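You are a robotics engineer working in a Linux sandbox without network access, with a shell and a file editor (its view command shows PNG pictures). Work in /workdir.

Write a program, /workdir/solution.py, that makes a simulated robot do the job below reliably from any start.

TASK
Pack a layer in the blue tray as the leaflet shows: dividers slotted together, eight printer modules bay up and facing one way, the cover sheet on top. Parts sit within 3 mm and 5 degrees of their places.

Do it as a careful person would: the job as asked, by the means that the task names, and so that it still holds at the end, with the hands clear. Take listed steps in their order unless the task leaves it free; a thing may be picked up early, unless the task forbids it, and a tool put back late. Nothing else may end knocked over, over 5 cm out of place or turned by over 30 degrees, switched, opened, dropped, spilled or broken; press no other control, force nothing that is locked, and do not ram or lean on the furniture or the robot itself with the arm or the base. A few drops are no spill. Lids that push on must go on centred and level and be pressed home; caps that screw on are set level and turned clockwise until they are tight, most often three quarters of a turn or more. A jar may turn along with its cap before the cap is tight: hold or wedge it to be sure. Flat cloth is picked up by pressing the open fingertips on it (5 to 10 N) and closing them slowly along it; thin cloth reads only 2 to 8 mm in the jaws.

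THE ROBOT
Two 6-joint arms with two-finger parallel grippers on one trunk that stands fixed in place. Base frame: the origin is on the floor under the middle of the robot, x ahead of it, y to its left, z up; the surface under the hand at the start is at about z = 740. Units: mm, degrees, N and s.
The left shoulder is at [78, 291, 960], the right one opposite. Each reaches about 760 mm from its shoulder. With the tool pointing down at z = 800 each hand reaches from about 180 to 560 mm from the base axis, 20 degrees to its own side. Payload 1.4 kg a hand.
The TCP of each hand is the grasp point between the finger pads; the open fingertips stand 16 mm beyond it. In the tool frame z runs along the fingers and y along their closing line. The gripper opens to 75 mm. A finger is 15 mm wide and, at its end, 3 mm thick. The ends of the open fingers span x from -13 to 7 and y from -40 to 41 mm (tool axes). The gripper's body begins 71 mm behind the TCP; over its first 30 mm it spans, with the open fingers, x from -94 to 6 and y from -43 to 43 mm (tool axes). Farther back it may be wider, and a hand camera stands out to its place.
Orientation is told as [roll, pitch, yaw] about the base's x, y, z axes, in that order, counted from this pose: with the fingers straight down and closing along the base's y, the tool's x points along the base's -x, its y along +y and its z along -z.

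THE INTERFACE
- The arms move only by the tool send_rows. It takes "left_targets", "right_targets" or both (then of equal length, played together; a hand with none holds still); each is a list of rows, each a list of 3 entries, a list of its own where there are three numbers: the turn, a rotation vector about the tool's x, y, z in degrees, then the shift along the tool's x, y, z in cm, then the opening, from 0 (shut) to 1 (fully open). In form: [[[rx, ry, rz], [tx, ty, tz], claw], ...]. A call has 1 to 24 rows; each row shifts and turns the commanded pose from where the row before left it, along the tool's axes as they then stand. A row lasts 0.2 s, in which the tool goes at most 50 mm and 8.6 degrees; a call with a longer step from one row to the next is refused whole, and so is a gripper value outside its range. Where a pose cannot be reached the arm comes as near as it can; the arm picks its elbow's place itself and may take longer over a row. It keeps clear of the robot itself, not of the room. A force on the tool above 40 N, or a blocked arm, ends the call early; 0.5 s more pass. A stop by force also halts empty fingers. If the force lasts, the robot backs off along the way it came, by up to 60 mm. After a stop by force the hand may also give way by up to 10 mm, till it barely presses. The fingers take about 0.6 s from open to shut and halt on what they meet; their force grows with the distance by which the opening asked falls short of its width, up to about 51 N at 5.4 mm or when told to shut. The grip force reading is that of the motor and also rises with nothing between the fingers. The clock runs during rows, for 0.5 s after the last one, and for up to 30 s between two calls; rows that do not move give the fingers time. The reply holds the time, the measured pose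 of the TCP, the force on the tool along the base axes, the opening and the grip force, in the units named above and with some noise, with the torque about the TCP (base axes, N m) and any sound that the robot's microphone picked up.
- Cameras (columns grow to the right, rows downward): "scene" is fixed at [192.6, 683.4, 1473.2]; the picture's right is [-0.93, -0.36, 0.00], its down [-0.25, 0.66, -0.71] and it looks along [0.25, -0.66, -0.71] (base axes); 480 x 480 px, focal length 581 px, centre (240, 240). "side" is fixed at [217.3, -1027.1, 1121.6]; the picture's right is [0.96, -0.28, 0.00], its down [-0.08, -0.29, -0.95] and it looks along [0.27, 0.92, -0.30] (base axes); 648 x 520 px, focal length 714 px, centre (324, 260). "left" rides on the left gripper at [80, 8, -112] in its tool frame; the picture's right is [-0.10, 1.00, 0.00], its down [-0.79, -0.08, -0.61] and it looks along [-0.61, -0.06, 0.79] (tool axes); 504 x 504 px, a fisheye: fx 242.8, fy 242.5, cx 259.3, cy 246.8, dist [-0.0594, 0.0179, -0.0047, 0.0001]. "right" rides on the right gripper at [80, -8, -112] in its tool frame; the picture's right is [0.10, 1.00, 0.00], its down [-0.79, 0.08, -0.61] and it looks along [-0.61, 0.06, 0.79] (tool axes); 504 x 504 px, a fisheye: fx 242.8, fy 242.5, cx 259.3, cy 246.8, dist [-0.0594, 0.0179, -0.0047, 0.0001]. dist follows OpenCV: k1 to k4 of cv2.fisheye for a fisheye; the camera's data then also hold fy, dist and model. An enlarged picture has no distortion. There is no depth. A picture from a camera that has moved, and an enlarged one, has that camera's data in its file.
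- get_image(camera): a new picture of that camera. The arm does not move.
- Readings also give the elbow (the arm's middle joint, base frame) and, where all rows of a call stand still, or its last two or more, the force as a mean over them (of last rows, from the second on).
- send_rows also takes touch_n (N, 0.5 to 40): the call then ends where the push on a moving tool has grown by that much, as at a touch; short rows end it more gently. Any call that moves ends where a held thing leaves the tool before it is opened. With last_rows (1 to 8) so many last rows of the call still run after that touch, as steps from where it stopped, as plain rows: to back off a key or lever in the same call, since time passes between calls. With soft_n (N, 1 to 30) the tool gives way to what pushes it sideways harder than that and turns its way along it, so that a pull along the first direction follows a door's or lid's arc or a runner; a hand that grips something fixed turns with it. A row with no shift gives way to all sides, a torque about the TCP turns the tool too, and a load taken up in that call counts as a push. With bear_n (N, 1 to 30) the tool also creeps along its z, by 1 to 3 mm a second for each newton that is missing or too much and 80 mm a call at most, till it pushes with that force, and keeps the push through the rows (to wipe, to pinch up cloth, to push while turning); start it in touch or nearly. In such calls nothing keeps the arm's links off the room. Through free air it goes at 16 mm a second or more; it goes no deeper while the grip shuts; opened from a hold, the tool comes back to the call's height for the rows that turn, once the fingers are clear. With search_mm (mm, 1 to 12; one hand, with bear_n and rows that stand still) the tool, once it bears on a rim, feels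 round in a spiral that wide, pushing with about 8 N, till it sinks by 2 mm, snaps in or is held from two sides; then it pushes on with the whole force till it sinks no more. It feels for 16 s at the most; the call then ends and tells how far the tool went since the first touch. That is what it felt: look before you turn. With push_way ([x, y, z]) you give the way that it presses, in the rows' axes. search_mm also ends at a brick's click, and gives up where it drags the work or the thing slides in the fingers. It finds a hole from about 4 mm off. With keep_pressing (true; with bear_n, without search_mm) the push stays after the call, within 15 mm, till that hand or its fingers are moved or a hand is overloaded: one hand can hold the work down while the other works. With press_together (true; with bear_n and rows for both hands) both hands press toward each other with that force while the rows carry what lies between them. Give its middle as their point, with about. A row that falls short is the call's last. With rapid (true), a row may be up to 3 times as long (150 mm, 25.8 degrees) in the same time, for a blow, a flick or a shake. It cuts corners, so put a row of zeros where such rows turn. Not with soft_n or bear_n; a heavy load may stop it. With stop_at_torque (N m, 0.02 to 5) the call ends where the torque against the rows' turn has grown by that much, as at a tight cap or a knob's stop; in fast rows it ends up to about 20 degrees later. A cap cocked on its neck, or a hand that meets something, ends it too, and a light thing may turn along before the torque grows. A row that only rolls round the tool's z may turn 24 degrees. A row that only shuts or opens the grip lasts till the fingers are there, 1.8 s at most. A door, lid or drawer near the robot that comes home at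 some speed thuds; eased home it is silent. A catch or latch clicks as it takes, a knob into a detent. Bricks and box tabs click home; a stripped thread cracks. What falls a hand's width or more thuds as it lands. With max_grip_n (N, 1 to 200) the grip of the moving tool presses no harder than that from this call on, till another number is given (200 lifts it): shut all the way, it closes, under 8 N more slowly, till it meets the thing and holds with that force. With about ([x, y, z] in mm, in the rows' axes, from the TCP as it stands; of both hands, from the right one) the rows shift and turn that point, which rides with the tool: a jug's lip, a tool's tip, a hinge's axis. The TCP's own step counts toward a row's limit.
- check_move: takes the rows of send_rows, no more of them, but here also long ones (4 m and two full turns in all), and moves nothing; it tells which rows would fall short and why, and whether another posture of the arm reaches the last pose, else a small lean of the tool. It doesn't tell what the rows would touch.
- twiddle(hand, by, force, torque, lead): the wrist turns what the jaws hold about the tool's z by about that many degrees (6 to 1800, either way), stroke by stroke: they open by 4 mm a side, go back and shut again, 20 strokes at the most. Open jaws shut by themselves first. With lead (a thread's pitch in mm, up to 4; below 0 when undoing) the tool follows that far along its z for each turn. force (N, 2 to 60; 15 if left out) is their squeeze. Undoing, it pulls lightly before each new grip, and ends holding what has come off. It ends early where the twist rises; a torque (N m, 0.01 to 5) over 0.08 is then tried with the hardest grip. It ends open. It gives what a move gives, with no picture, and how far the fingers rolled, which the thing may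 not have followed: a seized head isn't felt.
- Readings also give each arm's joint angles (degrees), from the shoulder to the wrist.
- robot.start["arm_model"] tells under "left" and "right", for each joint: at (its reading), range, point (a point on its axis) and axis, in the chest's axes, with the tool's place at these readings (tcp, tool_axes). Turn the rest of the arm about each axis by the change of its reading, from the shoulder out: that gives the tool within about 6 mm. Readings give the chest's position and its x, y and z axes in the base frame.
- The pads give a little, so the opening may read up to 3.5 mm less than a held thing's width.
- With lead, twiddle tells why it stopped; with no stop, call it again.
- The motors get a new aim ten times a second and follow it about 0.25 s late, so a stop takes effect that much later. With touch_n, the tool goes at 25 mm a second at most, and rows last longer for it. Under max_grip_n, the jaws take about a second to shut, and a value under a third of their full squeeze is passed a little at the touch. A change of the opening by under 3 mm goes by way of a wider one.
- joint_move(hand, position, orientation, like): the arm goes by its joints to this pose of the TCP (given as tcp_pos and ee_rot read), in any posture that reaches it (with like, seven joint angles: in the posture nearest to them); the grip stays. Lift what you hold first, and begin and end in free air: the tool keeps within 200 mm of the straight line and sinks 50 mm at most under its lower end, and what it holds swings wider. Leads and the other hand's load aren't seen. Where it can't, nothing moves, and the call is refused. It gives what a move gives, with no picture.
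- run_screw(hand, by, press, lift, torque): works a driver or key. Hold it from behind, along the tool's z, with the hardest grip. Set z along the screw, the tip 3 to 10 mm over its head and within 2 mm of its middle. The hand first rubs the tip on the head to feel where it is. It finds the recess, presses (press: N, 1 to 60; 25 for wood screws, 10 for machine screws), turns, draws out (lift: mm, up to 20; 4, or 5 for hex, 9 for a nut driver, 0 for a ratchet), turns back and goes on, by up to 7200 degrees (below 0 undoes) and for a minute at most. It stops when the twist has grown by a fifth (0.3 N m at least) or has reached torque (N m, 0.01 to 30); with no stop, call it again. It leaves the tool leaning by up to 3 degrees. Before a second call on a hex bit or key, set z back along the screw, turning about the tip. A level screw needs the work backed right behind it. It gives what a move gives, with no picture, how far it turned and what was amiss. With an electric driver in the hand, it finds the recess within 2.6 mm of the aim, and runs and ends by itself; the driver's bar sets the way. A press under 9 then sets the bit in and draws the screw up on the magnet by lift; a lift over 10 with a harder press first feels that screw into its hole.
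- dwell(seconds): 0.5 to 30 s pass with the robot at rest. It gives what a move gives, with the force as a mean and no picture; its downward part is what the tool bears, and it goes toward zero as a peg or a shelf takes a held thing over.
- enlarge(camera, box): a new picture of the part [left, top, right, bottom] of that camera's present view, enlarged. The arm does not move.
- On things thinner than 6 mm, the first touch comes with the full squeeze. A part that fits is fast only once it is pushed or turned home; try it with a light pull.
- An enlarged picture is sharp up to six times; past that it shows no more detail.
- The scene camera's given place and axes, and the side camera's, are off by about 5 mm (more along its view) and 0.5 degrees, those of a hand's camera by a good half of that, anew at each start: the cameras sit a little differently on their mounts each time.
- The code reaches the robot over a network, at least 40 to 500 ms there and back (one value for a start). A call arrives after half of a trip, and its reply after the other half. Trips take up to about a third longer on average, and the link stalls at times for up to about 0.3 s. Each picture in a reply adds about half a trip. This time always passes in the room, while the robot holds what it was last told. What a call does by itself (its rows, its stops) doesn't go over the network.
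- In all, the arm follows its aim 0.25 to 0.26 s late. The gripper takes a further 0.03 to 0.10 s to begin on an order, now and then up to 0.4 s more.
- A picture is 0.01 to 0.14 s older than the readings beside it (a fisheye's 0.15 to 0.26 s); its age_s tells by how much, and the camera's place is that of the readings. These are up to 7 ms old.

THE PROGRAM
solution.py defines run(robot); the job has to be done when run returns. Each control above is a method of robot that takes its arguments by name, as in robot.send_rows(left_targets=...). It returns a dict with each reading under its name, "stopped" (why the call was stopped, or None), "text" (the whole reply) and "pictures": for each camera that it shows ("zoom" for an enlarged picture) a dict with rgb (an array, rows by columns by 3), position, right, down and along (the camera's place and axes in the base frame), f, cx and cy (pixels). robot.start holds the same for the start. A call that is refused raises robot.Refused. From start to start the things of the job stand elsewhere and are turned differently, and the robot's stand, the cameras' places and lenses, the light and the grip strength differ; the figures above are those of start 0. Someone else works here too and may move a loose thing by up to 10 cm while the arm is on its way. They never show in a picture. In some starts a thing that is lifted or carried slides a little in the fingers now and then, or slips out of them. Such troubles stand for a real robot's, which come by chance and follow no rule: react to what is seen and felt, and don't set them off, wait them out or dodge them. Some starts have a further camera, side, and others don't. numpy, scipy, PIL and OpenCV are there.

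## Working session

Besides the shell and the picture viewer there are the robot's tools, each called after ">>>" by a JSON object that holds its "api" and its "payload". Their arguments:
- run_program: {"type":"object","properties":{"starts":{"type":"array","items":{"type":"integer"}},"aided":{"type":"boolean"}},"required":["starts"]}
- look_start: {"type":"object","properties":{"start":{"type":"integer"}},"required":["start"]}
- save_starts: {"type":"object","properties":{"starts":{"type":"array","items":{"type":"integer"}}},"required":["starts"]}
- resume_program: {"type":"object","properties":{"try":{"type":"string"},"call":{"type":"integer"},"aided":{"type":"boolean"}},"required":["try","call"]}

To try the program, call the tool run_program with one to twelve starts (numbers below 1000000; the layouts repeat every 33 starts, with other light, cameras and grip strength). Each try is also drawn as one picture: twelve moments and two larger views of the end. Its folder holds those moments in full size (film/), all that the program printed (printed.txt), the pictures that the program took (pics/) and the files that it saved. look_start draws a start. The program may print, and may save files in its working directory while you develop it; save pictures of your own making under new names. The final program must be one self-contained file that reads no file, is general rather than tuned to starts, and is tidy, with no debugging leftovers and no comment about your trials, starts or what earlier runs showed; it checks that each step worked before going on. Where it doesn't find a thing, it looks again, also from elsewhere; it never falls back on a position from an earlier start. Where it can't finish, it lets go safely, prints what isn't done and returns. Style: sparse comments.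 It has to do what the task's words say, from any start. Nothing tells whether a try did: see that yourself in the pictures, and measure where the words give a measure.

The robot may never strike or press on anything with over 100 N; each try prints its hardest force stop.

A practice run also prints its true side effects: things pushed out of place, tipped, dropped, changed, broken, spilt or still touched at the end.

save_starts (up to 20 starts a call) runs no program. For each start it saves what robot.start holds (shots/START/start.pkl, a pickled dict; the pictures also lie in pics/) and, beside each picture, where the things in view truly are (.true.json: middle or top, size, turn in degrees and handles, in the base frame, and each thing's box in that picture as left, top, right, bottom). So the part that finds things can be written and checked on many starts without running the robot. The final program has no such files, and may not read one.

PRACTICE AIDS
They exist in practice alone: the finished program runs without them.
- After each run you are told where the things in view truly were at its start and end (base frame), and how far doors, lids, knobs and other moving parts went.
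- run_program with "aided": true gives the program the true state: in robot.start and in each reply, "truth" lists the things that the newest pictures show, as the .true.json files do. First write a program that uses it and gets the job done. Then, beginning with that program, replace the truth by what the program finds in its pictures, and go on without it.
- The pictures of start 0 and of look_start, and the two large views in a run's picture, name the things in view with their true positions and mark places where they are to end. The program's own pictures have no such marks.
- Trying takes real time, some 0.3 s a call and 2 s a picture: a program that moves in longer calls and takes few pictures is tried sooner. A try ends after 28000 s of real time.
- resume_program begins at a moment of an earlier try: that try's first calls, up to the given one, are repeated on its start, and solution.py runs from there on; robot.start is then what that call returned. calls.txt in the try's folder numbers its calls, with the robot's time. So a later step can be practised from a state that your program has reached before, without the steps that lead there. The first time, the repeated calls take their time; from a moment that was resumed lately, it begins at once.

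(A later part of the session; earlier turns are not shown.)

```bash
cd /workdir && ls && ls dev && wc -l dev/*.py && ls runs | tail -20
```

```text
build.py
dev
dev_old
layouts.png
m.png
m2.png
m3.png
mont.py
pics
runs
shots
solution.py
start0
truth.txt
truthtab.py
arm.py
ba_mod.py
base0.py
base1.py
dbg.py
eyes.py
find.py
fstat.py
k0.py
kin.py
kinerr.pkl
kinerr.py
kinfit.py
layouts.py
log.py
mock.py
modposes.pkl
mv.py
refine.py
shapes.py
strips.py
t.py
vis.py
x1.py
x2.py
x3.py
  303 dev/arm.py
   62 dev/ba_mod.py
   32 dev/base0.py
   39 dev/base1.py
   46 dev/dbg.py
  116 dev/eyes.py
   72 dev/find.py
   15 dev/fstat.py
   19 dev/k0.py
  199 dev/kin.py
   23 dev/kinerr.py
   34 dev/kinfit.py
    8 dev/layouts.py
   42 dev/log.py
   55 dev/mock.py
   16 dev/mv.py
   41 dev/refine.py
   85 dev/shapes.py
  194 dev/strips.py
   30 dev/t.py
  260 dev/vis.py
   49 dev/x1.py
    8 dev/x2.py
   18 dev/x3.py
 1766 total
011_start2
011_start5
011_start8
012_start0
012_start8
013_start3
014_start0
014_start2
014_start5
014_start8
015_start8
016_start8
017_start8
018_start2
018_start21
018_start5
018_start8
mock_start0
mock_start2
mock_start5
```

```bash
cd /workdir && cat dev/kin.py dev/vis.py dev/shapes.py
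```

```text
import itertools
import math

import numpy as np
import cv2
from scipy.spatial import ConvexHull
from scipy.spatial.transform import Rotation

DOWN = np.diag([-1.0, 1.0, -1.0])


def rx(a):
    c, s = math.cos(math.radians(a)), math.sin(math.radians(a))
    return np.array([[1, 0, 0], [0, c, -s], [0, s, c]])


def ry(a):
    c, s = math.cos(math.radians(a)), math.sin(math.radians(a))
    return np.array([[c, 0, s], [0, 1, 0], [-s, 0, c]])


def rz(a):
    c, s = math.cos(math.radians(a)), math.sin(math.radians(a))
    return np.array([[c, -s, 0], [s, c, 0], [0, 0, 1]])


def frame(p=(0, 0, 0), R=None):
    T = np.eye(4)
    T[:3, 3] = p
    if R is not None:
        T[:3, :3] = R
    return T


def inv(T):
    return frame(-T[:3, :3].T @ T[:3, 3], T[:3, :3].T)


def apply(T, pts):
    return np.asarray(pts, float) @ T[:3, :3].T + T[:3, 3]


def rotvec(R):
    axis = np.array([R[2, 1] - R[1, 2], R[0, 2] - R[2, 0], R[1, 0] - R[0, 1]]) / 2
    sine, cosine = math.sqrt(axis @ axis), (np.trace(R) - 1) / 2
    if cosine < -0.99:
        return np.degrees(Rotation.from_matrix(R).as_rotvec())
    return axis * math.degrees(math.atan2(sine, cosine) / max(sine, 1e-12))


def turn(v):
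    return cv2.Rodrigues(np.radians(np.asarray(v, float)))[0]


def twist(v):
    return frame(v[:3], turn(v[3:]))


def untwist(T):
    return np.r_[T[:3, 3], rotvec(T[:3, :3])]


def adjoint(T):
    """Turns a twist (mm, degrees) in the frame T into one in T's parent."""
    R = T[:3, :3]
    return np.block([[R, np.radians(np.cross(T[:3, 3], R.T)).T], [np.zeros((3, 3)), R]])


def between(A, B, s):
    return frame(A[:3, 3] + s * (B[:3, 3] - A[:3, 3]), A[:3, :3] @ turn(s * rotvec(A[:3, :3].T @ B[:3, :3])))


def lifted(T, dz):
    return frame([0, 0, dz]) @ T


def level(T, z):
    return frame([T[0, 3], T[1, 3], z], rz(yaw_of(T)))


def pointing(p, yaw=0.0, tilt=0.0, lean=0.0):
    """A tool frame: turned by yaw, tilted about the closing line (away from the camera), leant across it."""
    return frame(p, rz(yaw) @ ry(-tilt) @ rx(lean) @ DOWN)


def box(x, y, z):
    return np.array([(a, b, c) for a in x for b in y for c in z], float)


def ramp(x, low, high):
    return np.clip((x - low) / (high - low), 0, 1)


def wrap(a):
    return (a + 180.0) % 360.0 - 180.0


def yaw_of(T):
    return math.degrees(math.atan2(T[1, 0], T[0, 0]))


def rpy_frame(p, rpy):
    return frame(p, rz(rpy[2]) @ ry(rpy[1]) @ rx(rpy[0]) @ DOWN)


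UPPER, FORE, FORE_ANGLE, WRIST = 264.0, math.hypot(245, 60), math.degrees(math.atan2(60, 245)), 74.0
TCP_FROM_WRIST = np.array([44.0, 0.0, 166.3])
Q_LOW = np.array([-110.0, -25, 14, -88, -88, -118])
Q_HIGH = np.array([110.0, 118, 175, 88, 88, 118])


def root(side):
    return np.array([60.0, 300.0 if side == "left" else -300.0, 960.0])


def chain(side, q):
    """Shoulder, elbow, wrist joint, wrist centre and tool frame for joint angles q."""
    R1 = rz(q[0])
    shoulder = root(side) + R1 @ [20.0, 0, 0]
    elbow = shoulder + R1 @ ry(q[1]) @ [0, 0, UPPER]
    joint4 = elbow + R1 @ ry(q[1] + q[2] - 90) @ [245.0, 0, 60.0]
    R4 = R1 @ ry(q[1] + q[2] + q[3] - 180)
    wrist = joint4 + R4 @ [0, 0, -WRIST]
    R = R4 @ rx(q[4]) @ rz(q[5]) @ DOWN
    return shoulder, elbow, joint4, wrist, frame(wrist + R @ TCP_FROM_WRIST, R)


def fk(side, q):
    return chain(side, q)[4]


def ik(side, T):
    """Joint angles for a tool frame, or None beyond the arm's length; limits are not applied."""
    w = T[:3, 3] - T[:3, :3] @ TCP_FROM_WRIST - root(side)
    q1 = math.degrees(math.atan2(w[1], w[0]))
    M = rz(-q1) @ T[:3, :3] @ DOWN
    pitch = math.atan2(M[0, 2], M[2, 2])
    q5 = -math.degrees(math.asin(max(-1.0, min(1.0, M[1, 2]))))
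    q6 = math.degrees(math.atan2(M[1, 0], M[1, 1]))
    r = math.hypot(w[0], w[1]) - 20.0 + WRIST * math.sin(pitch)
    h = w[2] + WRIST * math.cos(pitch)
    c = (r * r + h * h - UPPER ** 2 - FORE ** 2) / (2 * UPPER * FORE)
    if abs(c) > 1:
        return None
    bend = math.acos(c)
    q2 = math.degrees(math.atan2(r, h) - math.atan2(FORE * math.sin(bend), UPPER + FORE * c))
    q3 = math.degrees(bend) + FORE_ANGLE
    return np.array([q1, q2, q3, wrap(math.degrees(pitch) + 180 - q2 - q3), q5, q6])


def margin(q):
    return -1.0 if q is None else float(min((q - Q_LOW).min(), (Q_HIGH - q).min()))


HAND_BALLS = np.array([(-8, 0, 21, 44), (-21, 0, -24, 71), (-28, 0, -53, 83), (-79, 0, -76, 78), (-44, 0, -170, 77),
                       (84, 0, -129, 36)], float)


def stand_gap(side, T):
    """How far a hand stays outside the zone round the robot's stand in which it would be held back."""
    x, y, z = apply(T, HAND_BALLS[:, :3]).T
    plate = np.array([x - 141, np.abs(y) - 405, z - 851, 777 - z])
    column = np.array([np.hypot(x - root(side)[0], y - root(side)[1]) - 35, z - 980])
    mast = np.array([np.hypot(x, y) - 70])
    gaps = [np.linalg.norm(np.maximum(d, 0), axis=0) + np.minimum(d.max(0), 0) for d in (plate, column, mast)]
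    return float((np.min(gaps, 0) - HAND_BALLS[:, 3]).min())


def skeleton(side, q):
    shoulder, elbow, joint4, wrist, T = chain(side, q)
    links = [np.linspace(a, b, 5)[1:] for a, b in ((shoulder, elbow), (elbow, joint4))]
    return np.vstack(links + [apply(T, HAND_BALLS[:, :3])])


def apart(a, b):
    return float(np.linalg.norm(a[:, None] - b, axis=2).min())


def jacobian(side, q):
    """Tool shift (mm) and turn (degrees), base axes, per degree of each joint."""
    shoulder, elbow, joint4, wrist, T = chain(side, q)
    R1 = rz(q[0])
    R4 = R1 @ ry(q[1] + q[2] + q[3] - 180)
    axes = np.array([[0, 0, 1.0], R1[:, 1], R1[:, 1], R1[:, 1], R4[:, 0], -T[:3, 2]])
    points = np.array([root(side), shoulder, elbow, joint4, wrist, wrist])
    return np.vstack([np.radians(np.cross(axes, T[:3, 3] - points)).T, axes.T])


def read_joints(side, reply):
    """Joint angles, refined with the finer TCP reading."""
    a = reply[side + "_joint angles"]
    s = -1.0 if side == "left" else 1.0
    q = np.array([s * a[0], a[1], a[3], a[4], -s * (a[5] - 90), -s * a[6]])
    T = fk(side, q)
    M = rpy_frame(reply[side + "_tcp_pos"], reply[side + "_ee_rot"])
    w = np.array([0.4] * 3 + [1.0] * 3)
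    A = np.vstack([jacobian(side, q) * w[:, None], np.eye(6)])
    b = np.r_[np.r_[M[:3, 3] - T[:3, 3], rotvec(M[:3, :3] @ T[:3, :3].T)] * w, np.zeros(6)]
    return q + np.linalg.lstsq(A, b, rcond=None)[0]
from kin import *  # dev
from log import *  # dev

NONE, BLUE, DARK, TAN, WHITE, MIXED = range(6)
MAT = np.array([61.0, 120.0, 133.0])


class View:
    """A picture with its lens model and the body that stands for its camera."""

    def __init__(self, pic, camera, mat=None):
        self.pic = pic  # dev
        self.camera = camera
        self.rgb = np.asarray(pic["rgb"], np.float32)
        self.f = np.array([pic["f"], pic.get("fy", pic["f"])], float)
        self.c = np.array([pic["cx"], pic["cy"]], float) - 0.5
        self.k = np.asarray(pic["dist"], float) if "dist" in pic else None
        self.size = np.array(self.rgb.shape[1::-1])
        self.soft = cv2.GaussianBlur(self.rgb, (0, 0), 0.7)
        pixels = self.soft[::4, ::4].reshape(-1, 3)
        r, g, b = pixels.T
        on_mat = (g > 1.6 * r) & (g > 50) & (b < 1.3 * g)
        self.mat = np.median(pixels[on_mat], 0) if mat is None and on_mat.sum() > 150 else mat
        if self.mat is None:
            self.mat = MAT

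    def _bend(self, t):
        return t * (1 + t ** 2 * (self.k[0] + t ** 2 * (self.k[1] + t ** 2 * (self.k[2] + t ** 2 * self.k[3]))))

    def project(self, X):
        if self.k is None:
            return self.c + self.f * X[..., :2] / np.maximum(X[..., 2:], 1e-3)
        r = np.maximum(np.hypot(X[..., 0], X[..., 1]), 1e-9)
        t = np.minimum(np.arctan2(r, X[..., 2]), 1.6)
        return self.c + self.f * X[..., :2] * (self._bend(t) / r)[..., None]

    def pixels(self, points):
        return self.project(apply(inv(self.camera.world), points))

    def rays(self, uv):
        p = (np.asarray(uv, float) - self.c) / self.f
        r = np.maximum(np.hypot(p[..., 0], p[..., 1]), 1e-9)
        t = np.arctan(r)
        if self.k is not None:
            t = r.copy()
            for _ in range(6):
                t = np.minimum(t + r - self._bend(t), 1.6)
        return np.concatenate([p * (np.sin(t) / r)[..., None], np.cos(t)[..., None]], -1)

    def inside(self, uv, pad=2.0):
        ok = np.all((uv > pad) & (uv < self.size - 1 - pad), -1)
        if self.k is not None:
            ok &= np.hypot(uv[..., 0] - self.c[0], uv[..., 1] - self.c[1]) < 250 - pad
        return ok

    def sample(self, uv, image=None):
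        image = self.soft if image is None else image
        m = uv.astype(np.float32)
        return cv2.remap(image, m[..., 0], m[..., 1], cv2.INTER_LINEAR, borderMode=cv2.BORDER_REPLICATE)


class Shape:
    """A union of convex parts, with points along their edges."""

    def __init__(self, parts, spacing):
        hulls, points = [], []
        for vertices, material in parts:
            hull = ConvexHull(vertices)
            hulls.append(np.unique(hull.equations.round(5) + 0.0, axis=0))
            for i, (tri, near) in enumerate(zip(hull.simplices, hull.neighbors)):
                for k in range(3):
                    n1, n2 = hull.equations[i, :3], hull.equations[near[k], :3]
                    a, b = hull.points[np.delete(tri, k)]
                    length = np.linalg.norm(b - a)
                    if near[k] < i or n1 @ n2 > 0.99999 or length < 0.45 * spacing:
                        continue
                    count = max(1, round(length / spacing))
                    for s in (np.arange(count) + 0.5) / count:
                        points.append(np.r_[a + s * (b - a), (b - a) / length, n1, n2, material])
        self.planes = np.tile([0, 0, 0, -1.0], (len(hulls), max(map(len, hulls)), 1))
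        for i, h in enumerate(hulls):
            self.planes[i, :len(h)] = h
        self.materials = np.array([m for _, m in parts])
        self.parts = [v for v, _ in parts]
        self.bounds = box(*zip(np.vstack(self.parts).min(0), np.vstack(self.parts).max(0)))
        self.radius = np.linalg.norm(self.bounds[-1] - self.bounds[0]) / 2
        self.middles = np.array([(v.min(0) + v.max(0)) / 2 for v, _ in parts])
        self.radii = np.array([np.linalg.norm(v - m, axis=1).max() for (v, _), m in zip(parts, self.middles)])
        e = np.array(points)
        e = e[self.distance(e[:, :3]) > -0.05]
        self.point, self.tangent, self.n1, self.n2, self.material = e[:, :3], e[:, 3:6], e[:, 6:9], e[:, 9:12], e[:, 12]

    def distance(self, X):
        """A lower bound of the distance to the shape; negative inside."""
        return (np.einsum("pfk,nk->npf", self.planes[..., :3], X) + self.planes[..., 3]).max(2).min(1)

    def cast(self, origin, dirs):
        """Range and material of the first hit along each unit ray."""
        depth, material = np.full(len(dirs), np.inf), np.zeros(len(dirs), int)
        to = self.middles - origin
        ray, part = np.nonzero((to ** 2).sum(1) - (dirs @ to.T) ** 2 < self.radii ** 2)
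        if len(ray):
            slope = np.einsum("nfk,nk->nf", self.planes[part, :, :3], dirs[ray]) + 1e-12
            t = -(self.planes[..., :3] @ origin + self.planes[..., 3])[part] / slope
            enter = np.where(slope < 0, t, 0).max(1)
            hit = np.nonzero(enter < np.where(slope > 0, t, np.inf).min(1))[0]
            hit = hit[np.argsort(-enter[hit])]
            depth[ray[hit]], material[ray[hit]] = enter[hit], self.materials[part[hit]]
        return depth, material


class Body:
    """A shape at a pose, in the base frame or on the body that carries it."""

    def __init__(self, shape, pose, on=None):
        self.shape, self.pose, self.on = shape, pose.copy(), on
        self.seen, self.shares = 0, np.zeros(3)
        self.cov = np.eye(6) * 1e6

    @property
    def world(self):
        return self.pose if self.on is None else self.on.world @ self.pose

    @property
    def corners(self):
        return apply(self.world, self.shape.bounds)

    @property
    def spread(self):
        return np.sqrt(np.diag(self.cov))

    @property
    def score(self):
        """The share of its edges that matched, in the worse of its two level directions."""
        return float(self.shares[:2].min())

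    def lineage(self):
        return [self] + ([] if self.on is None else self.on.lineage())

    def put_on(self, carrier):
        self.pose = self.world if carrier is None else inv(carrier.world) @ self.world
        self.on = carrier


def cast_all(placed, dirs):
    depth, material = np.full(len(dirs), np.inf), np.zeros(len(dirs), int)
    for shape, T in placed:
        middle = apply(T, shape.bounds.mean(0))
        i = np.nonzero(middle @ middle - np.maximum(dirs @ middle, 0) ** 2 < shape.radius ** 2)[0]
        if len(i):
            d, m = shape.cast(-T[:3, :3].T @ T[:3, 3], dirs[i] @ T[:3, :3])
            nearer = d < depth[i]
            depth[i[nearer]], material[i[nearer]] = d[nearer], m[nearer]
    return depth, material


def outline(view, shape, T, placed, limit=450):
    """Edge points of a shape, at T from the camera, that show between two materials."""
    eye = -T[:3, :3].T @ T[:3, 3]
    look = shape.point - eye
    f1, f2 = (look * shape.n1).sum(1) < 0, (look * shape.n2).sum(1) < 0
    X = apply(T, shape.point)
    uv = view.project(X)
    i = np.nonzero(((f1 ^ f2) | (f1 & (shape.material == WHITE))) & view.inside(uv, 5) & (X[:, 2] > 5))[0]
    X, uv = X[i], uv[i]
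    along = view.project(X + 0.1 * shape.tangent[i] @ T[:3, :3].T) - uv
    speed = np.linalg.norm(along, axis=1) + 1e-9
    normal = along[:, ::-1] * [1, -1] / speed[:, None]
    reach = np.linalg.norm(X, axis=1)
    steps = np.array([-2.2, -0.5, 0.0, 0.5, 2.2])
    depth, material = cast_all(placed, view.rays(uv[:, None] + steps[:, None] * normal[:, None]).reshape(-1, 3))
    depth, material = depth.reshape(-1, 5), material.reshape(-1, 5)
    a, b = material[:, 1], material[:, 3]
    ok = (a != b) & (a == material[:, 0]) & (b == material[:, 4]) & (np.maximum(a, b) != MIXED)
    ok &= (depth[:, 2] > reach - 1.0) & (speed > 0.02 * view.f[0] / reach)
    ok &= (a == shape.material[i]) | (b == shape.material[i])
    keep = np.nonzero(ok)[0]
    if len(keep) > limit:
        keep = keep[np.linspace(0, len(keep) - 1, limit).astype(int)]
    normal = normal * np.where(b > a, 1, -1)[:, None]
    return shape.point[i[keep]], uv[keep], normal[keep], np.maximum(a, b)[keep], reach[keep]


def match_edges(view, uv, normal, kind, radius):
    """Offset along each normal of the best edge into the leading material, whether there is one, and its weight."""
    step = 0.5 if radius.max() < 8 else 1.0
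    inward = round(2 / step)
    half = int(min(radius.max(), 60) / step) + 1
    offsets = np.arange(-half - 1, half + inward + 1) * step
    at = uv[:, None] + offsets[None, :, None] * normal[:, None]
    side = (normal[:, ::-1] * [1, -1])[:, None]
    rgb = sum(view.sample(at + s * side) for s in (-1.5, 0, 1.5)) * (MAT / view.mat / 3) + 1
    r, g, b, low, high = rgb[..., 0], rgb[..., 1], rgb[..., 2], rgb.min(2), rgb.max(2)
    which = [kind[:, None] == k for k in (WHITE, TAN, DARK)]
    level = np.select(which, [low, r - b, 0.9 * low - 1.6 * high], 2.5 * (b - 1.11 * g))
    belongs = np.select(which, [ramp(low / high, 0.6, 0.75), ramp(r / b, 0.85, 1.1), ramp(low - high, -60, -35)],
                        ramp(b / g, 1.15, 1.22))
    rise = np.gradient(level, step, axis=1) * view.inside(at, 1)
    size = 2 * half + 1
    left, mid, right = rise[:, :size], rise[:, 1:size + 1], rise[:, 2:size + 2]
    offsets = offsets[1:size + 1]
    far = np.abs(offsets) / radius[:, None]
    merit = np.minimum(mid, 30) * belongs[:, 1 + inward:]
    merit = np.where((mid >= left) & (mid > right) & (merit > 3) & (far <= 1), merit * (1 - 0.6 * far), 0)
    n, j = np.arange(len(uv)), merit.argmax(1)
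    curve = np.minimum(left[n, j] - 2 * mid[n, j] + right[n, j], -1e-6)
    shift = offsets[j] + step * np.clip(0.5 * (left[n, j] - right[n, j]) / curve, -1, 1)
    return shift, merit[n, j] > 0, np.clip(mid[n, j] / 12, 0, 1)


def pixel_jacobian(view, T, points, normal):
    """Pixels of a body's points, and their change along the normals per twist of the body."""
    X = apply(T, points)
    uv = view.project(X)
    grad = np.stack([((view.project(X + 0.01 * e) - uv) * normal).sum(1) * 100 for e in np.eye(3)], 1) @ T[:3, :3]
    return uv, np.c_[grad, np.radians(np.cross(points, grad))]


def fit(views, bodies, measured, free, radii):
    """Moves the free bodies (body: sigma) till the edges of the measured ones match; search radii in mm."""
    slot = {b: slice(6 * i, 6 * i + 6) for i, b in enumerate(free)}
    start = {b: b.pose.copy() for b in free}
    prior = np.concatenate([1 / np.maximum(sigma, 1e-4) ** 2 for sigma in free.values()])
    for radius in radii:
        found = []
        for view in views:
            to_camera = inv(view.camera.world)
            placed = [(b.shape, to_camera @ b.world) for b in bodies]
            for b in measured:
                points, uv, normal, kind, reach = outline(view, b.shape, to_camera @ b.world, placed)
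                if len(points):
                    span = np.maximum(radius * view.f[0] / reach, 2.0)
                    shift, ok, weight = match_edges(view, uv, normal, kind, span)
                    found.append((b, view, points, uv + shift[:, None] * normal, normal, weight * ok, span, reach))
        for step in range(3):
            H = np.diag(prior)
            g = -prior * np.concatenate([untwist(inv(start[b]) @ b.pose) for b in free])
            tally = {b: np.zeros((2, 3)) for b in measured}
            for b, view, points, edge, normal, weight, span, reach in found:
                uv, own = pixel_jacobian(view, inv(view.camera.world) @ b.world, points, normal)
                J = np.zeros((len(points), len(prior)))
                for sign, line in ((1, b.lineage()), (-1, view.camera.lineage())):
                    for carrier in line:
                        if carrier in free:
                            J[:, slot[carrier]] += sign * own @ adjoint(inv(b.world) @ carrier.world)
                e = ((edge - uv) * normal).sum(1)
                w = weight / (np.maximum(0.45, span / (3 + 2 * step)) ** 2 + e ** 2) / 6
                H += (J.T * w) @ J
                g += J.T @ (w * e)
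                across = own[:, :3] ** 2 / (own[:, :3] ** 2).sum(1, keepdims=True)
                close = (weight > 0) & (np.abs(e) < np.maximum(1.0, 0.6 * view.f[0] / reach))
                tally[b] += [across[close].sum(0), across.sum(0)]
            delta = np.linalg.solve(H, g)
            for b in free:
                b.pose = b.pose @ twist(delta[slot[b]])
    cov = np.linalg.inv(H)
    for b in free:
        b.cov = cov[slot[b], slot[b]]
    for b, (matched, seen) in tally.items():
        b.seen, b.shares = round(seen.sum()), matched / np.maximum(seen, 3)
from vis import *  # dev

TABLE = 740.0


def prism(axis, span, polygon):
    return np.array([np.insert(np.array(p, float), axis, s) for p in polygon for s in span])


def circle(a, b, r, n=10):
    return [(a + r * math.cos(t), b + r * math.sin(t)) for t in np.arange(n) * 2 * math.pi / n]


def tray_shape(L=165.5, W=71.5, H=22.0, wall=3.0, r=1.2, floor=4.0, rb=1.0):
    c = 0.293 * r
    def section(o):
        s, o = np.sign(o), abs(o)
        return [(s * a, z) for a, z in [(o - rb, 0), (o - .293 * rb, .293 * rb), (o, rb), (o, H - r), (o - c, H - c), (o - r, H), (o - wall + r, H),
                                        (o - wall + c, H - c), (o - wall, H - r), (o - wall, 0)]]
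    parts = [(box((-L + 1, L - 1), (-W + 1, W - 1), (0.5, floor)), BLUE)]
    for s in (-1, 1):
        parts.append((prism(0, (-L + 1, L - 1), section(s * W)), BLUE))
        parts.append((prism(1, (-W + 1, W - 1), section(s * L)), BLUE))
    return Shape(parts, 4.0)


def finger_shape(sign, tip=16.0, xf=5.3, b0=-7.1, b1=-29.8, b2=-50, t0=2.9, t1=6.8, t2=14.1, g0=0, g1=0.8, g2=2.3, zk=26.5):
    def ring(z, back, inner, thick):
        return box((back, xf), (sign * inner, sign * (inner + thick)), (z,))
    rings = [ring(tip, b0, g0, t0), ring(tip - zk, b1, g1, t1), ring(tip - 48, b2, g2, t2), ring(tip - 76, -94, 1.5, 25), ring(tip - 88, -94, 1.5, 25)]
    return Shape([(np.vstack(rings[i:i + 2]), DARK if i < 2 else MIXED) for i in range(4)], 1.5)


def module_shape():
    """x runs from the gears to the lever, y toward the print head, z out of the bay."""
    plate = ([(7.8, -16), (-15.2, -16), (-24.1, -11.3), (-29.8, -0.8), (-30, 9.5), (-28.2, 11.4), (10.1, 11.4), (10.1, -8.1)],
             [(5.2, -8.1), (10.1, -8.1), (24.9, -5.3), (24.7, 11.3), (21.6, 14.4), (7.8, 14.4), (5.2, 11.4)],
             [(-30, 9.5), (-25.3, 14.4), (-13.2, 14.4), (-10.8, 11.4), (-10.8, 9.5)])
    parts = [(prism(0, (30 * s, 32 * s), p), DARK) for p in plate for s in (-1, 1)]
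    bay = [(-28.7, 11.5), (-28.9, 0), (-27, -5.5), (-23.5, -10.3), (-19.3, -13.2), (-14.5, -15), (7, -15.2), (9, -7), (9, 10.5)]
    parts += [(prism(0, (-31, 31), bay), DARK), (box((-31, 31), (8, 22.6), (-7.6, 11.2)), DARK), (box((-28, 28), (15, 19), (11, 12.3)), DARK),
              (box((-27.2, 27.2), (19, 23.6), (12.3, 13.7)), WHITE), (box((-27.2, 27.2), (22.6, 23.6), (8.6, 13.7)), WHITE),
              (box((-7.5, 3), (22, 25.5), (-3, 6)), MIXED), (box((-19.8, -13.7), (22, 28.5), (0, 6)), MIXED),
              (box((13, 23), (22, 25), (-1, 5)), MIXED),
              (box((31, 35), (11.7, 20.2), (9, 14)), MIXED),
              (prism(0, (-36.3, -31), circle(11.2, 9, 3.3, 6)), MIXED), (prism(0, (-36.3, -31), circle(18.2, 1.4, 4.5, 6)), MIXED),
              (box((-35, -31), (-13.4, -5.8), (-3.2, 7)), MIXED), (box((31, 35), (-17, 7), (-8.8, 4.6)), MIXED),
              (box((-35, -31), (-3.2, 3.8), (-2, 8.8)), DARK)]
    for s in (-1, 1):
        parts += [(box((31 * s, 34.8 * s), (-22.1, -12.8), (1.8, 9.5)), DARK),
                  (box((31 * s, 34.8 * s), (12.8, 22.4), (-4, 6)), DARK),
                  (box((28.1 * s, 30.1 * s), (9.7, 23.4), (10, 14)), MIXED)]
    return Shape(parts, 2.5)


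def divider_shape(length, slots, up, gap=1.9, flare=1.6):
    """x along the strip, z up from its middle; the slots open upward or downward."""
    half = length / 2
    parts = [(box((-half, half), (-1.5, 1.5), (0, -11 * up)), TAN)]
    for a, b in zip([None] + slots, slots + [None]):
        left = [(-half, 0), (-half, 11)] if a is None else [(a + gap, 0), (a + gap, 8), (a + gap + flare, 11)]
        right = [(half, 0), (half, 11)] if b is None else [(b - gap, 0), (b - gap, 8), (b - gap - flare, 11)]
        parts.append((prism(1, (-1.5, 1.5), [(x, z * up) for x, z in left + right]), TAN))
    return Shape(parts, 2.0)


def cover_shape(hole=14.0, apart=24.0):
    """x along the sheet, the origin in its middle."""
    parts = [(box((-170, 170), (hole * s, 76 * s), (-1.5, 1.5)), TAN) for s in (-1, 1)]
    parts += [(box(((apart + hole) * s, 170 * s), (-hole, hole), (-1.5, 1.5)), TAN) for s in (-1, 1)]
    parts.append((box((hole - apart, apart - hole), (-hole, hole), (-1.5, 1.5)), TAN))
    for x in (-apart, apart):
        rim = circle(x, 0, hole, 12)
        for a, b in zip(rim, rim[1:] + rim[:1]):
            corner = (x + math.copysign(hole, a[0] + b[0] - 2 * x), math.copysign(hole, a[1] + b[1]))
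            parts.append((prism(2, (-1.5, 1.5), [a, b, corner]), TAN))
    return Shape(parts, 4.0)


TRAY, MODULE, COVER = tray_shape(), module_shape(), cover_shape()
LONG, SHORT = divider_shape(324, [-82, 0, 82], 1), divider_shape(136, [0], -1)
RACK = Shape([(box((-56, 56), (-60, 60), (0, 5)), DARK)] + [(box((32 * s, 56 * s), (-60, 60), (0, 13)), DARK) for s in (-1, 1)], 8.0)
FINGERS = {s: finger_shape(s) for s in (-1, 1)}
PALM = Shape([(box((-96, 8), (-50, 50), (-170, -66)), MIXED), (box((-80, -8), (-36, 36), (-300, -170)), MIXED)], 50.0)
NAMES = {id(v): k for k, v in dict(TRAY=TRAY, MODULE=MODULE, COVER=COVER, LONG=LONG, SHORT=SHORT, RACK=RACK, FM=FINGERS[-1], FP=FINGERS[1], PALM=PALM).items()}  # dev
```

```bash
cd /workdir && cat dev/arm.py
```

```text
from shapes import *  # dev

MOUNTS = {"right": frame([80.1, -7.85, -111.0], turn([-30.58, -27.72, 81.08])),
          "left": frame([80.07, 7.82, -110.46], turn([-28.46, -31.36, 91.75]))}
OPENING = 75.0
CLEAR, ARMS_APART = TABLE + 55, 165.0
HULL = np.vstack([box((-7, 6), (-41, 41), (16,)), box((-50, 6), (-52, 52), (-32,)), box((-96, 8), (-50, 50), (-66, -170)),
                  box((72, 100), (-22, 22), (-134, -106))])
# Per joint, in degrees: its dead band, its least sure step, and the scatter of a step.
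FRICTION = np.array([0.36, 0.92, 0.47, 0.66, 0.64, 0.5])
LEAST_STEP = np.array([0.05, 0.1, 0.3, 0.3, 0.05, 0.05])
SCATTER = np.array([0.06, 0.14, 0.18, 0.18, 0.07, 0.07])
# Arm model: joint offsets, sag per N m, backlash, and a twist of the tool.
MODEL_MEAN = np.r_[np.zeros(6), 0, 0.05, 0.05, 0.35, 0, 0, 0.12, 0, 0, 0.04, 0.12, 0.05, np.zeros(6)]
MODEL_SIGMA = np.r_[1, 1.5, 1.5, 1.5, 1.5, 1.5, 1e-3, 0.04, 0.04, 0.3, 0.4, 1e-3, 0.04, 1e-3, 1e-3, 0.04, 0.05, 0.03,
                    0.7, 0.7, 0.7, 0.3, 0.3, 0.3]


class Trouble(Exception):
    """A step did not work."""


def overreach(step):
    """How far past its dead band a joint is aimed when it moves by a step: it creeps a little before that."""
    step = np.clip(step, 0.02, 50)
    return step + 0.15 * np.log(-np.expm1(-step / 0.15))


def gauge(spot, tolerance, slant=(0, 0)):
    """Turns a twist of the tool into errors at a spot, in tolerances; a shift along the slant counts as height."""
    shear = np.eye(6)
    shear[:2, 2] = np.negative(slant)
    return shear @ adjoint(inv(spot)) / np.array(tolerance, float)[:, None]


def gravity_torque(side, q):
    shoulder, elbow, joint4, wrist, T = chain(side, q)
    masses = np.array([1.47, 0.98, 0.47, 0.4, 0.65])
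    centres = np.array([(shoulder + elbow) / 2, (elbow + joint4) / 2, wrist, wrist, apply(T, [-38, 0, -90])])
    axes = jacobian(side, q)[3:].T
    torque = np.zeros(6)
    for j, point in enumerate((shoulder, elbow, joint4, wrist)):
        lever = masses[j:] @ (centres[j:] - point)
        torque[j + 1] = 9.81e-3 * (lever[0] * axes[j + 1, 1] - lever[1] * axes[j + 1, 0])
    return torque


class Arm:
    """One arm, driven in joint space with its friction and its calibration allowed for."""

    def __init__(self, robot, side):
        self.robot, self.side = robot, side
        self.model, self.drift = MODEL_MEAN.copy(), np.eye(4)
        self.play, self.bias, self.friction = np.zeros(6), np.zeros(6), FRICTION.copy()
        self.q = read_joints(side, robot.start)
        self.aim, self.claw, self.synced = self.q.copy(), 1.0, False
        self.hand = Body(PALM, np.eye(4))
        self.camera = Body(None, MOUNTS[side], self.hand)
        self.fingers = [Body(FINGERS[s], np.eye(4), self.hand) for s in (-1, 1)]
        self.lens = View(robot.start["pictures"][side], self.camera)
        self.held = self.partner = None
        self.take(robot.start)

    @property
    def pose(self):
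        return self.hand.pose

    def take(self, reply):
        q = read_joints(self.side, reply)
        self.play = np.clip(self.play + (q - self.q) / 0.13, -1, 1)
        self.q, self.width = q, float(reply[self.side + "_width"])
        self.reply = reply  # dev
        for s, finger in zip((-1, 1), self.fingers):
            finger.pose = frame([0, s * self.width / 2, 0])
        self.correct(self.drift)

    def correct(self, drift):
        """Sets the local correction between the arm's model and where the camera finds the hand."""
        self.drift = drift
        self.hand.pose = drift @ self.tool(self.q, self.play)

    def slack(self, q, play):
        """The true joint angles less the read ones are this matrix times the model."""
        torque = gravity_torque(self.side, q)
        flank = np.clip(play - torque / 0.08, -1, 1)
        return np.hstack([np.eye(6), np.diag(torque), -np.diag(flank), np.zeros((6, 6))])

    def tool(self, q, play):
        return fk(self.side, q + self.slack(q, play) @ self.model) @ twist(self.model[18:])

    def joints(self, T, room=0.0):
        """The joint readings at which the tool is at T; None where it is out of reach."""
        true = ik(self.side, inv(self.drift) @ T @ inv(twist(self.model[18:])))
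        if true is None:
            return None
        play = np.clip(self.play + (true - self.q - self.slack(self.q, self.play) @ self.model) / 0.3, -1, 1)
        q = true - self.slack(true, play) @ self.model
        return q if margin(q) > room and stand_gap(self.side, fk(self.side, q)) > 3 + room else None

    def gap(self, path):
        other = skeleton(self.partner.side, self.partner.q)
        return min(apart(skeleton(self.side, q), other) for q in path)

    def lowest(self, T):
        points = HULL if self.held is None else np.vstack([HULL, apply(self.held.pose, self.held.shape.bounds)])
        return float((points @ T[2, :3]).min() + T[2, 3])

    def sync(self):
        """Makes the commanded pose known, by commanding the present one."""
        T = fk(self.side, self.q)
        angles = Rotation.from_matrix(T[:3, :3] @ DOWN).as_euler("xyz", degrees=True)
        self.aim = self.q.copy()
        self.take(self.robot.joint_move(hand=self.side, position=T[:3, 3].tolist(), orientation=angles.tolist()))
        self.synced = True

    def send(self, aims):
        """Plays joint aims as rows; raises Trouble if the arm is stopped."""
        rows, last = [], self.aim
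        for q in aims:
            for parts in range(1, 40):
                frames = [fk(self.side, last + (q - last) * i / parts) for i in range(parts + 1)]
                steps = [untwist(inv(a) @ b) for a, b in zip(frames, frames[1:])]
                if all(np.linalg.norm(s[:3]) < 49 and np.linalg.norm(s[3:]) < 8.5 for s in steps):
                    break
            rows += [[s[3:].tolist(), (s[:3] / 10).tolist(), self.claw] for s in steps]
            last = q
        self.aim = last.copy()
        for i in range(0, len(rows), 24):
            reply = self.robot.send_rows(**{self.side + "_targets": rows[i:i + 24]})
            self.take(reply)
            if reply["stopped"]:
                note("STOPPED", reply["text"])  # dev
                self.aim, self.synced = self.q + self.bias, False
                raise Trouble(f"the {self.side} arm was stopped: {reply['stopped']}")
        if np.abs(self.q - self.aim).max() > 4.5:
            note("FAR", self.q - self.aim, reply["text"])  # dev
            self.aim, self.synced = self.q + self.bias, False
            raise Trouble(f"the {self.side} arm fell short")

    def follow(self, path, free=True):
        """Leads each joint along the path by its friction; at rest the aims sit amid the dead bands."""
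        aims, start, last, way, run = [], self.q, self.q, np.zeros(6), np.zeros(6)
        for q in path:
            step, lead = q - last, self.friction.copy()
            lead[1] *= 0.25 + gravity_torque(self.side, q)[1] / 11
            heading = np.where(np.abs(step) > 0.04, np.sign(step), way)
            run, way = np.where(heading == way, run, 0) + step * heading, heading
            if not aims and np.abs(step).max() < 3:
                aims.append(last + self.bias + 0.7 * lead * way)
            aims.append(q + self.bias + way * (lead + overreach(run) - np.clip(run, 0.02, 50)))
            last = q
        self.send(aims + [aims[-1], last + self.bias])
        self.play = np.where(run > 0.3, way, self.play)
        self.correct(self.drift)
        trace(self.side, len(path), free, start, last, self.q, way, self.bias, self.friction)  # dev
        if free:
            run = np.minimum(run, 5)
            short = np.clip(overreach(run) - overreach(run + (self.q - last) * way), -0.6, 0.6) * np.abs(way)
            creep = (self.q - start) * (way == 0)
            creep = np.clip(creep - np.clip(creep, -0.06, 0.06), -0.3, 0.3)
            self.bias = np.clip(self.bias + 0.33 * short * way - 1.2 * creep, -0.9, 0.9)
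            self.friction = np.clip(self.friction + 0.15 * short - 0.3 * np.abs(creep), 0.5 * FRICTION, 1.7 * FRICTION)

    def line(self, *goals, step=12.0, free=True):
        """Moves the tool along straight lines."""
        path, last = [], self.pose
        for T in goals:
            d = untwist(inv(last) @ T)
            n = math.ceil(max(np.linalg.norm(d[:3]) / step, np.linalg.norm(d[3:]) / min(7, step / 2), 1e-6))
            path += [self.joints(between(last, T, (i + 1) / n)) for i in range(n)]
            last = T
        if any(q is None for q in path):
            raise Trouble(f"a place is out of the {self.side} arm's reach")
        self.follow(path, free)

    def response(self):
        """The tool's twist per degree of each joint."""
        return np.kron(np.eye(2), self.pose[:3, :3].T) @ jacobian(self.side, self.q)

    def step(self, step, free=True):
        play = np.where(step == 0, self.play, np.sign(step))
        self.follow([self.q + step + (self.slack(self.q, self.play) - self.slack(self.q, play)) @ self.model], free)

    def nudge(self, miss, scale, free=True):
        """A small move that makes up what is missing on a gauge, by those joints whose stick and slip matters least."""
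        J, best = scale @ self.response(), (np.inf, None)
        for used in itertools.product((False, True), repeat=6):
            used = np.array(used)
            A, step = J[:, used], np.zeros(6)
            step[used] = np.linalg.solve(A.T @ A + 0.05 * np.eye(used.sum()), A.T @ miss)
            step = np.where(used, np.sign(step) * np.maximum(np.abs(step), LEAST_STEP), 0)
            cost = ((miss - J @ step) ** 2).sum() + ((A * SCATTER[used]) ** 2).sum()
            if used.any() and cost < best[0]:
                best = cost, step
        before, q = self.pose, self.q  # dev
        self.step(best[1], free)
        note("      nudge", best[1], "did", self.q - q, "miss", miss, "->", miss - scale @ untwist(inv(before) @ self.pose))  # dev

    def trim(self, T, scale, tries=5):
        """Brings the tool to T, within the tolerances of a gauge."""
        for _ in range(tries):
            miss = untwist(inv(self.pose) @ T)
            if np.abs(scale @ miss).max() < 1:
                return
            if np.linalg.norm(miss) > 9:
                self.line(T)
            else:
                self.nudge(scale @ miss, scale)

    def rise(self):
        rise = CLEAR - self.lowest(self.pose)
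        while rise > 3:
            for outward in (0, -0.5, 0.5, -1.5):
                T = frame(rz(self.q[0]) @ [outward * rise, 0, rise]) @ self.pose
                if self.joints(T, 1) is not None:
                    return self.line(T, free=False)
            rise -= 5

    def route(self, goal):
        """Even steps in joint space to a goal, arched where they would sink."""
        floor = min(self.lowest(self.pose), self.lowest(self.drift @ self.tool(goal, self.play)), CLEAR + 20) - 3
        n, arch = math.ceil(max(np.abs(goal - self.q).max() / 7, 1e-6)), 0
        while True:
            path = [self.q + (goal - self.q) * s - [0, arch * math.sin(math.pi * s), 0, 0, 0, 0]
                    for s in np.linspace(0, 1, n + 1)]
            poses = [self.drift @ self.tool(q, self.play) for q in path]
            steps = [untwist(inv(a) @ b) for a, b in zip(poses, poses[1:])]
            if any(np.linalg.norm(s[:3]) > 40 or np.linalg.norm(s[3:]) > 7.5 for s in steps):
                n += 1
            elif min(map(self.lowest, poses)) < floor and arch < 30:
                arch += 2
            else:
                return path[1:]

    def travel(self, T, insist=True):
        """Rises clear of the table and goes to the tool pose T, round the stand, with the other arm out of the way."""
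        self.rise()
        if not self.synced:
            self.sync()
        if np.linalg.norm(T[:3, 3] - self.pose[:3, 3]) > 120:
            self.correct(np.eye(4))
        goal = self.joints(T)
        if goal is None:
            raise Trouble(f"a place is out of the {self.side} arm's reach")
        path = self.route(goal)
        if insist and self.gap(path) < ARMS_APART:
            self.partner.park(False)
        if min(stand_gap(self.side, fk(self.side, q)) for q in path) < 2:
            note("detour")  # dev
            self.follow(self.route(np.r_[(self.q[0] + goal[0]) / 2, 25, 85, 70, 0, (self.q[5] + goal[5]) / 2]))
            path = self.route(goal)
        self.follow(path)

    def park(self, insist=True):
        sign = 1 if self.side == "left" else -1
        T = pointing([300, 450 * sign, 970], 25 * sign)
        if np.linalg.norm(self.pose[:3, 3] - T[:3, 3]) > 30:
            self.travel(T, insist)

    def jaws(self, width):
        self.claw = float(np.clip(width / OPENING, 0, 1))
        self.send([self.aim])

    def picture(self, points=None, pad=0.05):
        """The hand camera's whole view, or its enlarged part that holds the points (base frame)."""
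        if points is None:
            self.lens = View(self.robot.get_image(camera=self.side)["pictures"][self.side], self.camera)
            return self.lens
        X = apply(inv(self.camera.world), points)
        slopes = np.clip(X[:, :2] / np.maximum(X[:, 2:], 1), -1.3, 1.3)
        middle, half = (slopes.min(0) + slopes.max(0)) / 2, max(np.ptp(slopes, axis=0).max() / 2 + pad, 0.18)
        uv = np.clip(self.lens.project(np.array([(middle[0] + s * half, middle[1], 1) for s in (-1, 0, 1)])), 6, 497)
        row = (uv[:, 1].min() + uv[:, 1].max()) / 2
        part = [round(v) for v in (uv[0, 0], row - 5, uv[2, 0], row + 5)]
        return View(self.robot.enlarge(camera=self.side, box=part)["pictures"]["zoom"], self.camera, self.lens.mat)


def calibrate(sightings, arms, tray):
    """Fits the arm models and the tray's place to sightings (arm, joints, play, tray in the tool frame, spread)."""
    slots = {arm.side: slice(6 + 24 * i, 30 + 24 * i) for i, arm in enumerate(arms)}
    weight = 1 / np.r_[100, 100, 1e-3, 1e-3, 1e-3, 30, np.tile(MODEL_SIGMA, len(arms))] ** 2
    for step in range(8):
        H = np.diag(weight)
        g = weight * np.concatenate([np.zeros(6)] + [MODEL_MEAN - arm.model for arm in arms])
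        misses = []
        for arm, q, play, seen, spread in sightings:
            T, slack = arm.tool(q, play), arm.slack(q, play)
            to_tray = adjoint(inv(seen))
            J = np.zeros((6, len(weight)))
            J[:, :6] = np.eye(6)
            moves = np.kron(np.eye(2), T[:3, :3].T) @ jacobian(arm.side, q + slack @ arm.model) @ slack
            J[:, slots[arm.side]] = -to_tray @ (moves + np.eye(6, 24, 18))
            e = untwist(inv(tray.pose) @ T @ seen)
            W = np.linalg.inv(spread + to_tray @ np.diag([0.4] * 3 + [0.03] * 3) @ to_tray.T)
            misses.append(math.sqrt(e @ W @ e / 6))
            W /= 1 + (misses[-1] / 2) ** 2 * (step > 1)
            H += J.T @ W @ J
            g += J.T @ W @ e
        delta = np.linalg.solve(H, g)
        tray.pose = tray.pose @ twist(delta[:6])
        for arm in arms:
            arm.model += delta[slots[arm.side]]
    return np.array(misses)
```

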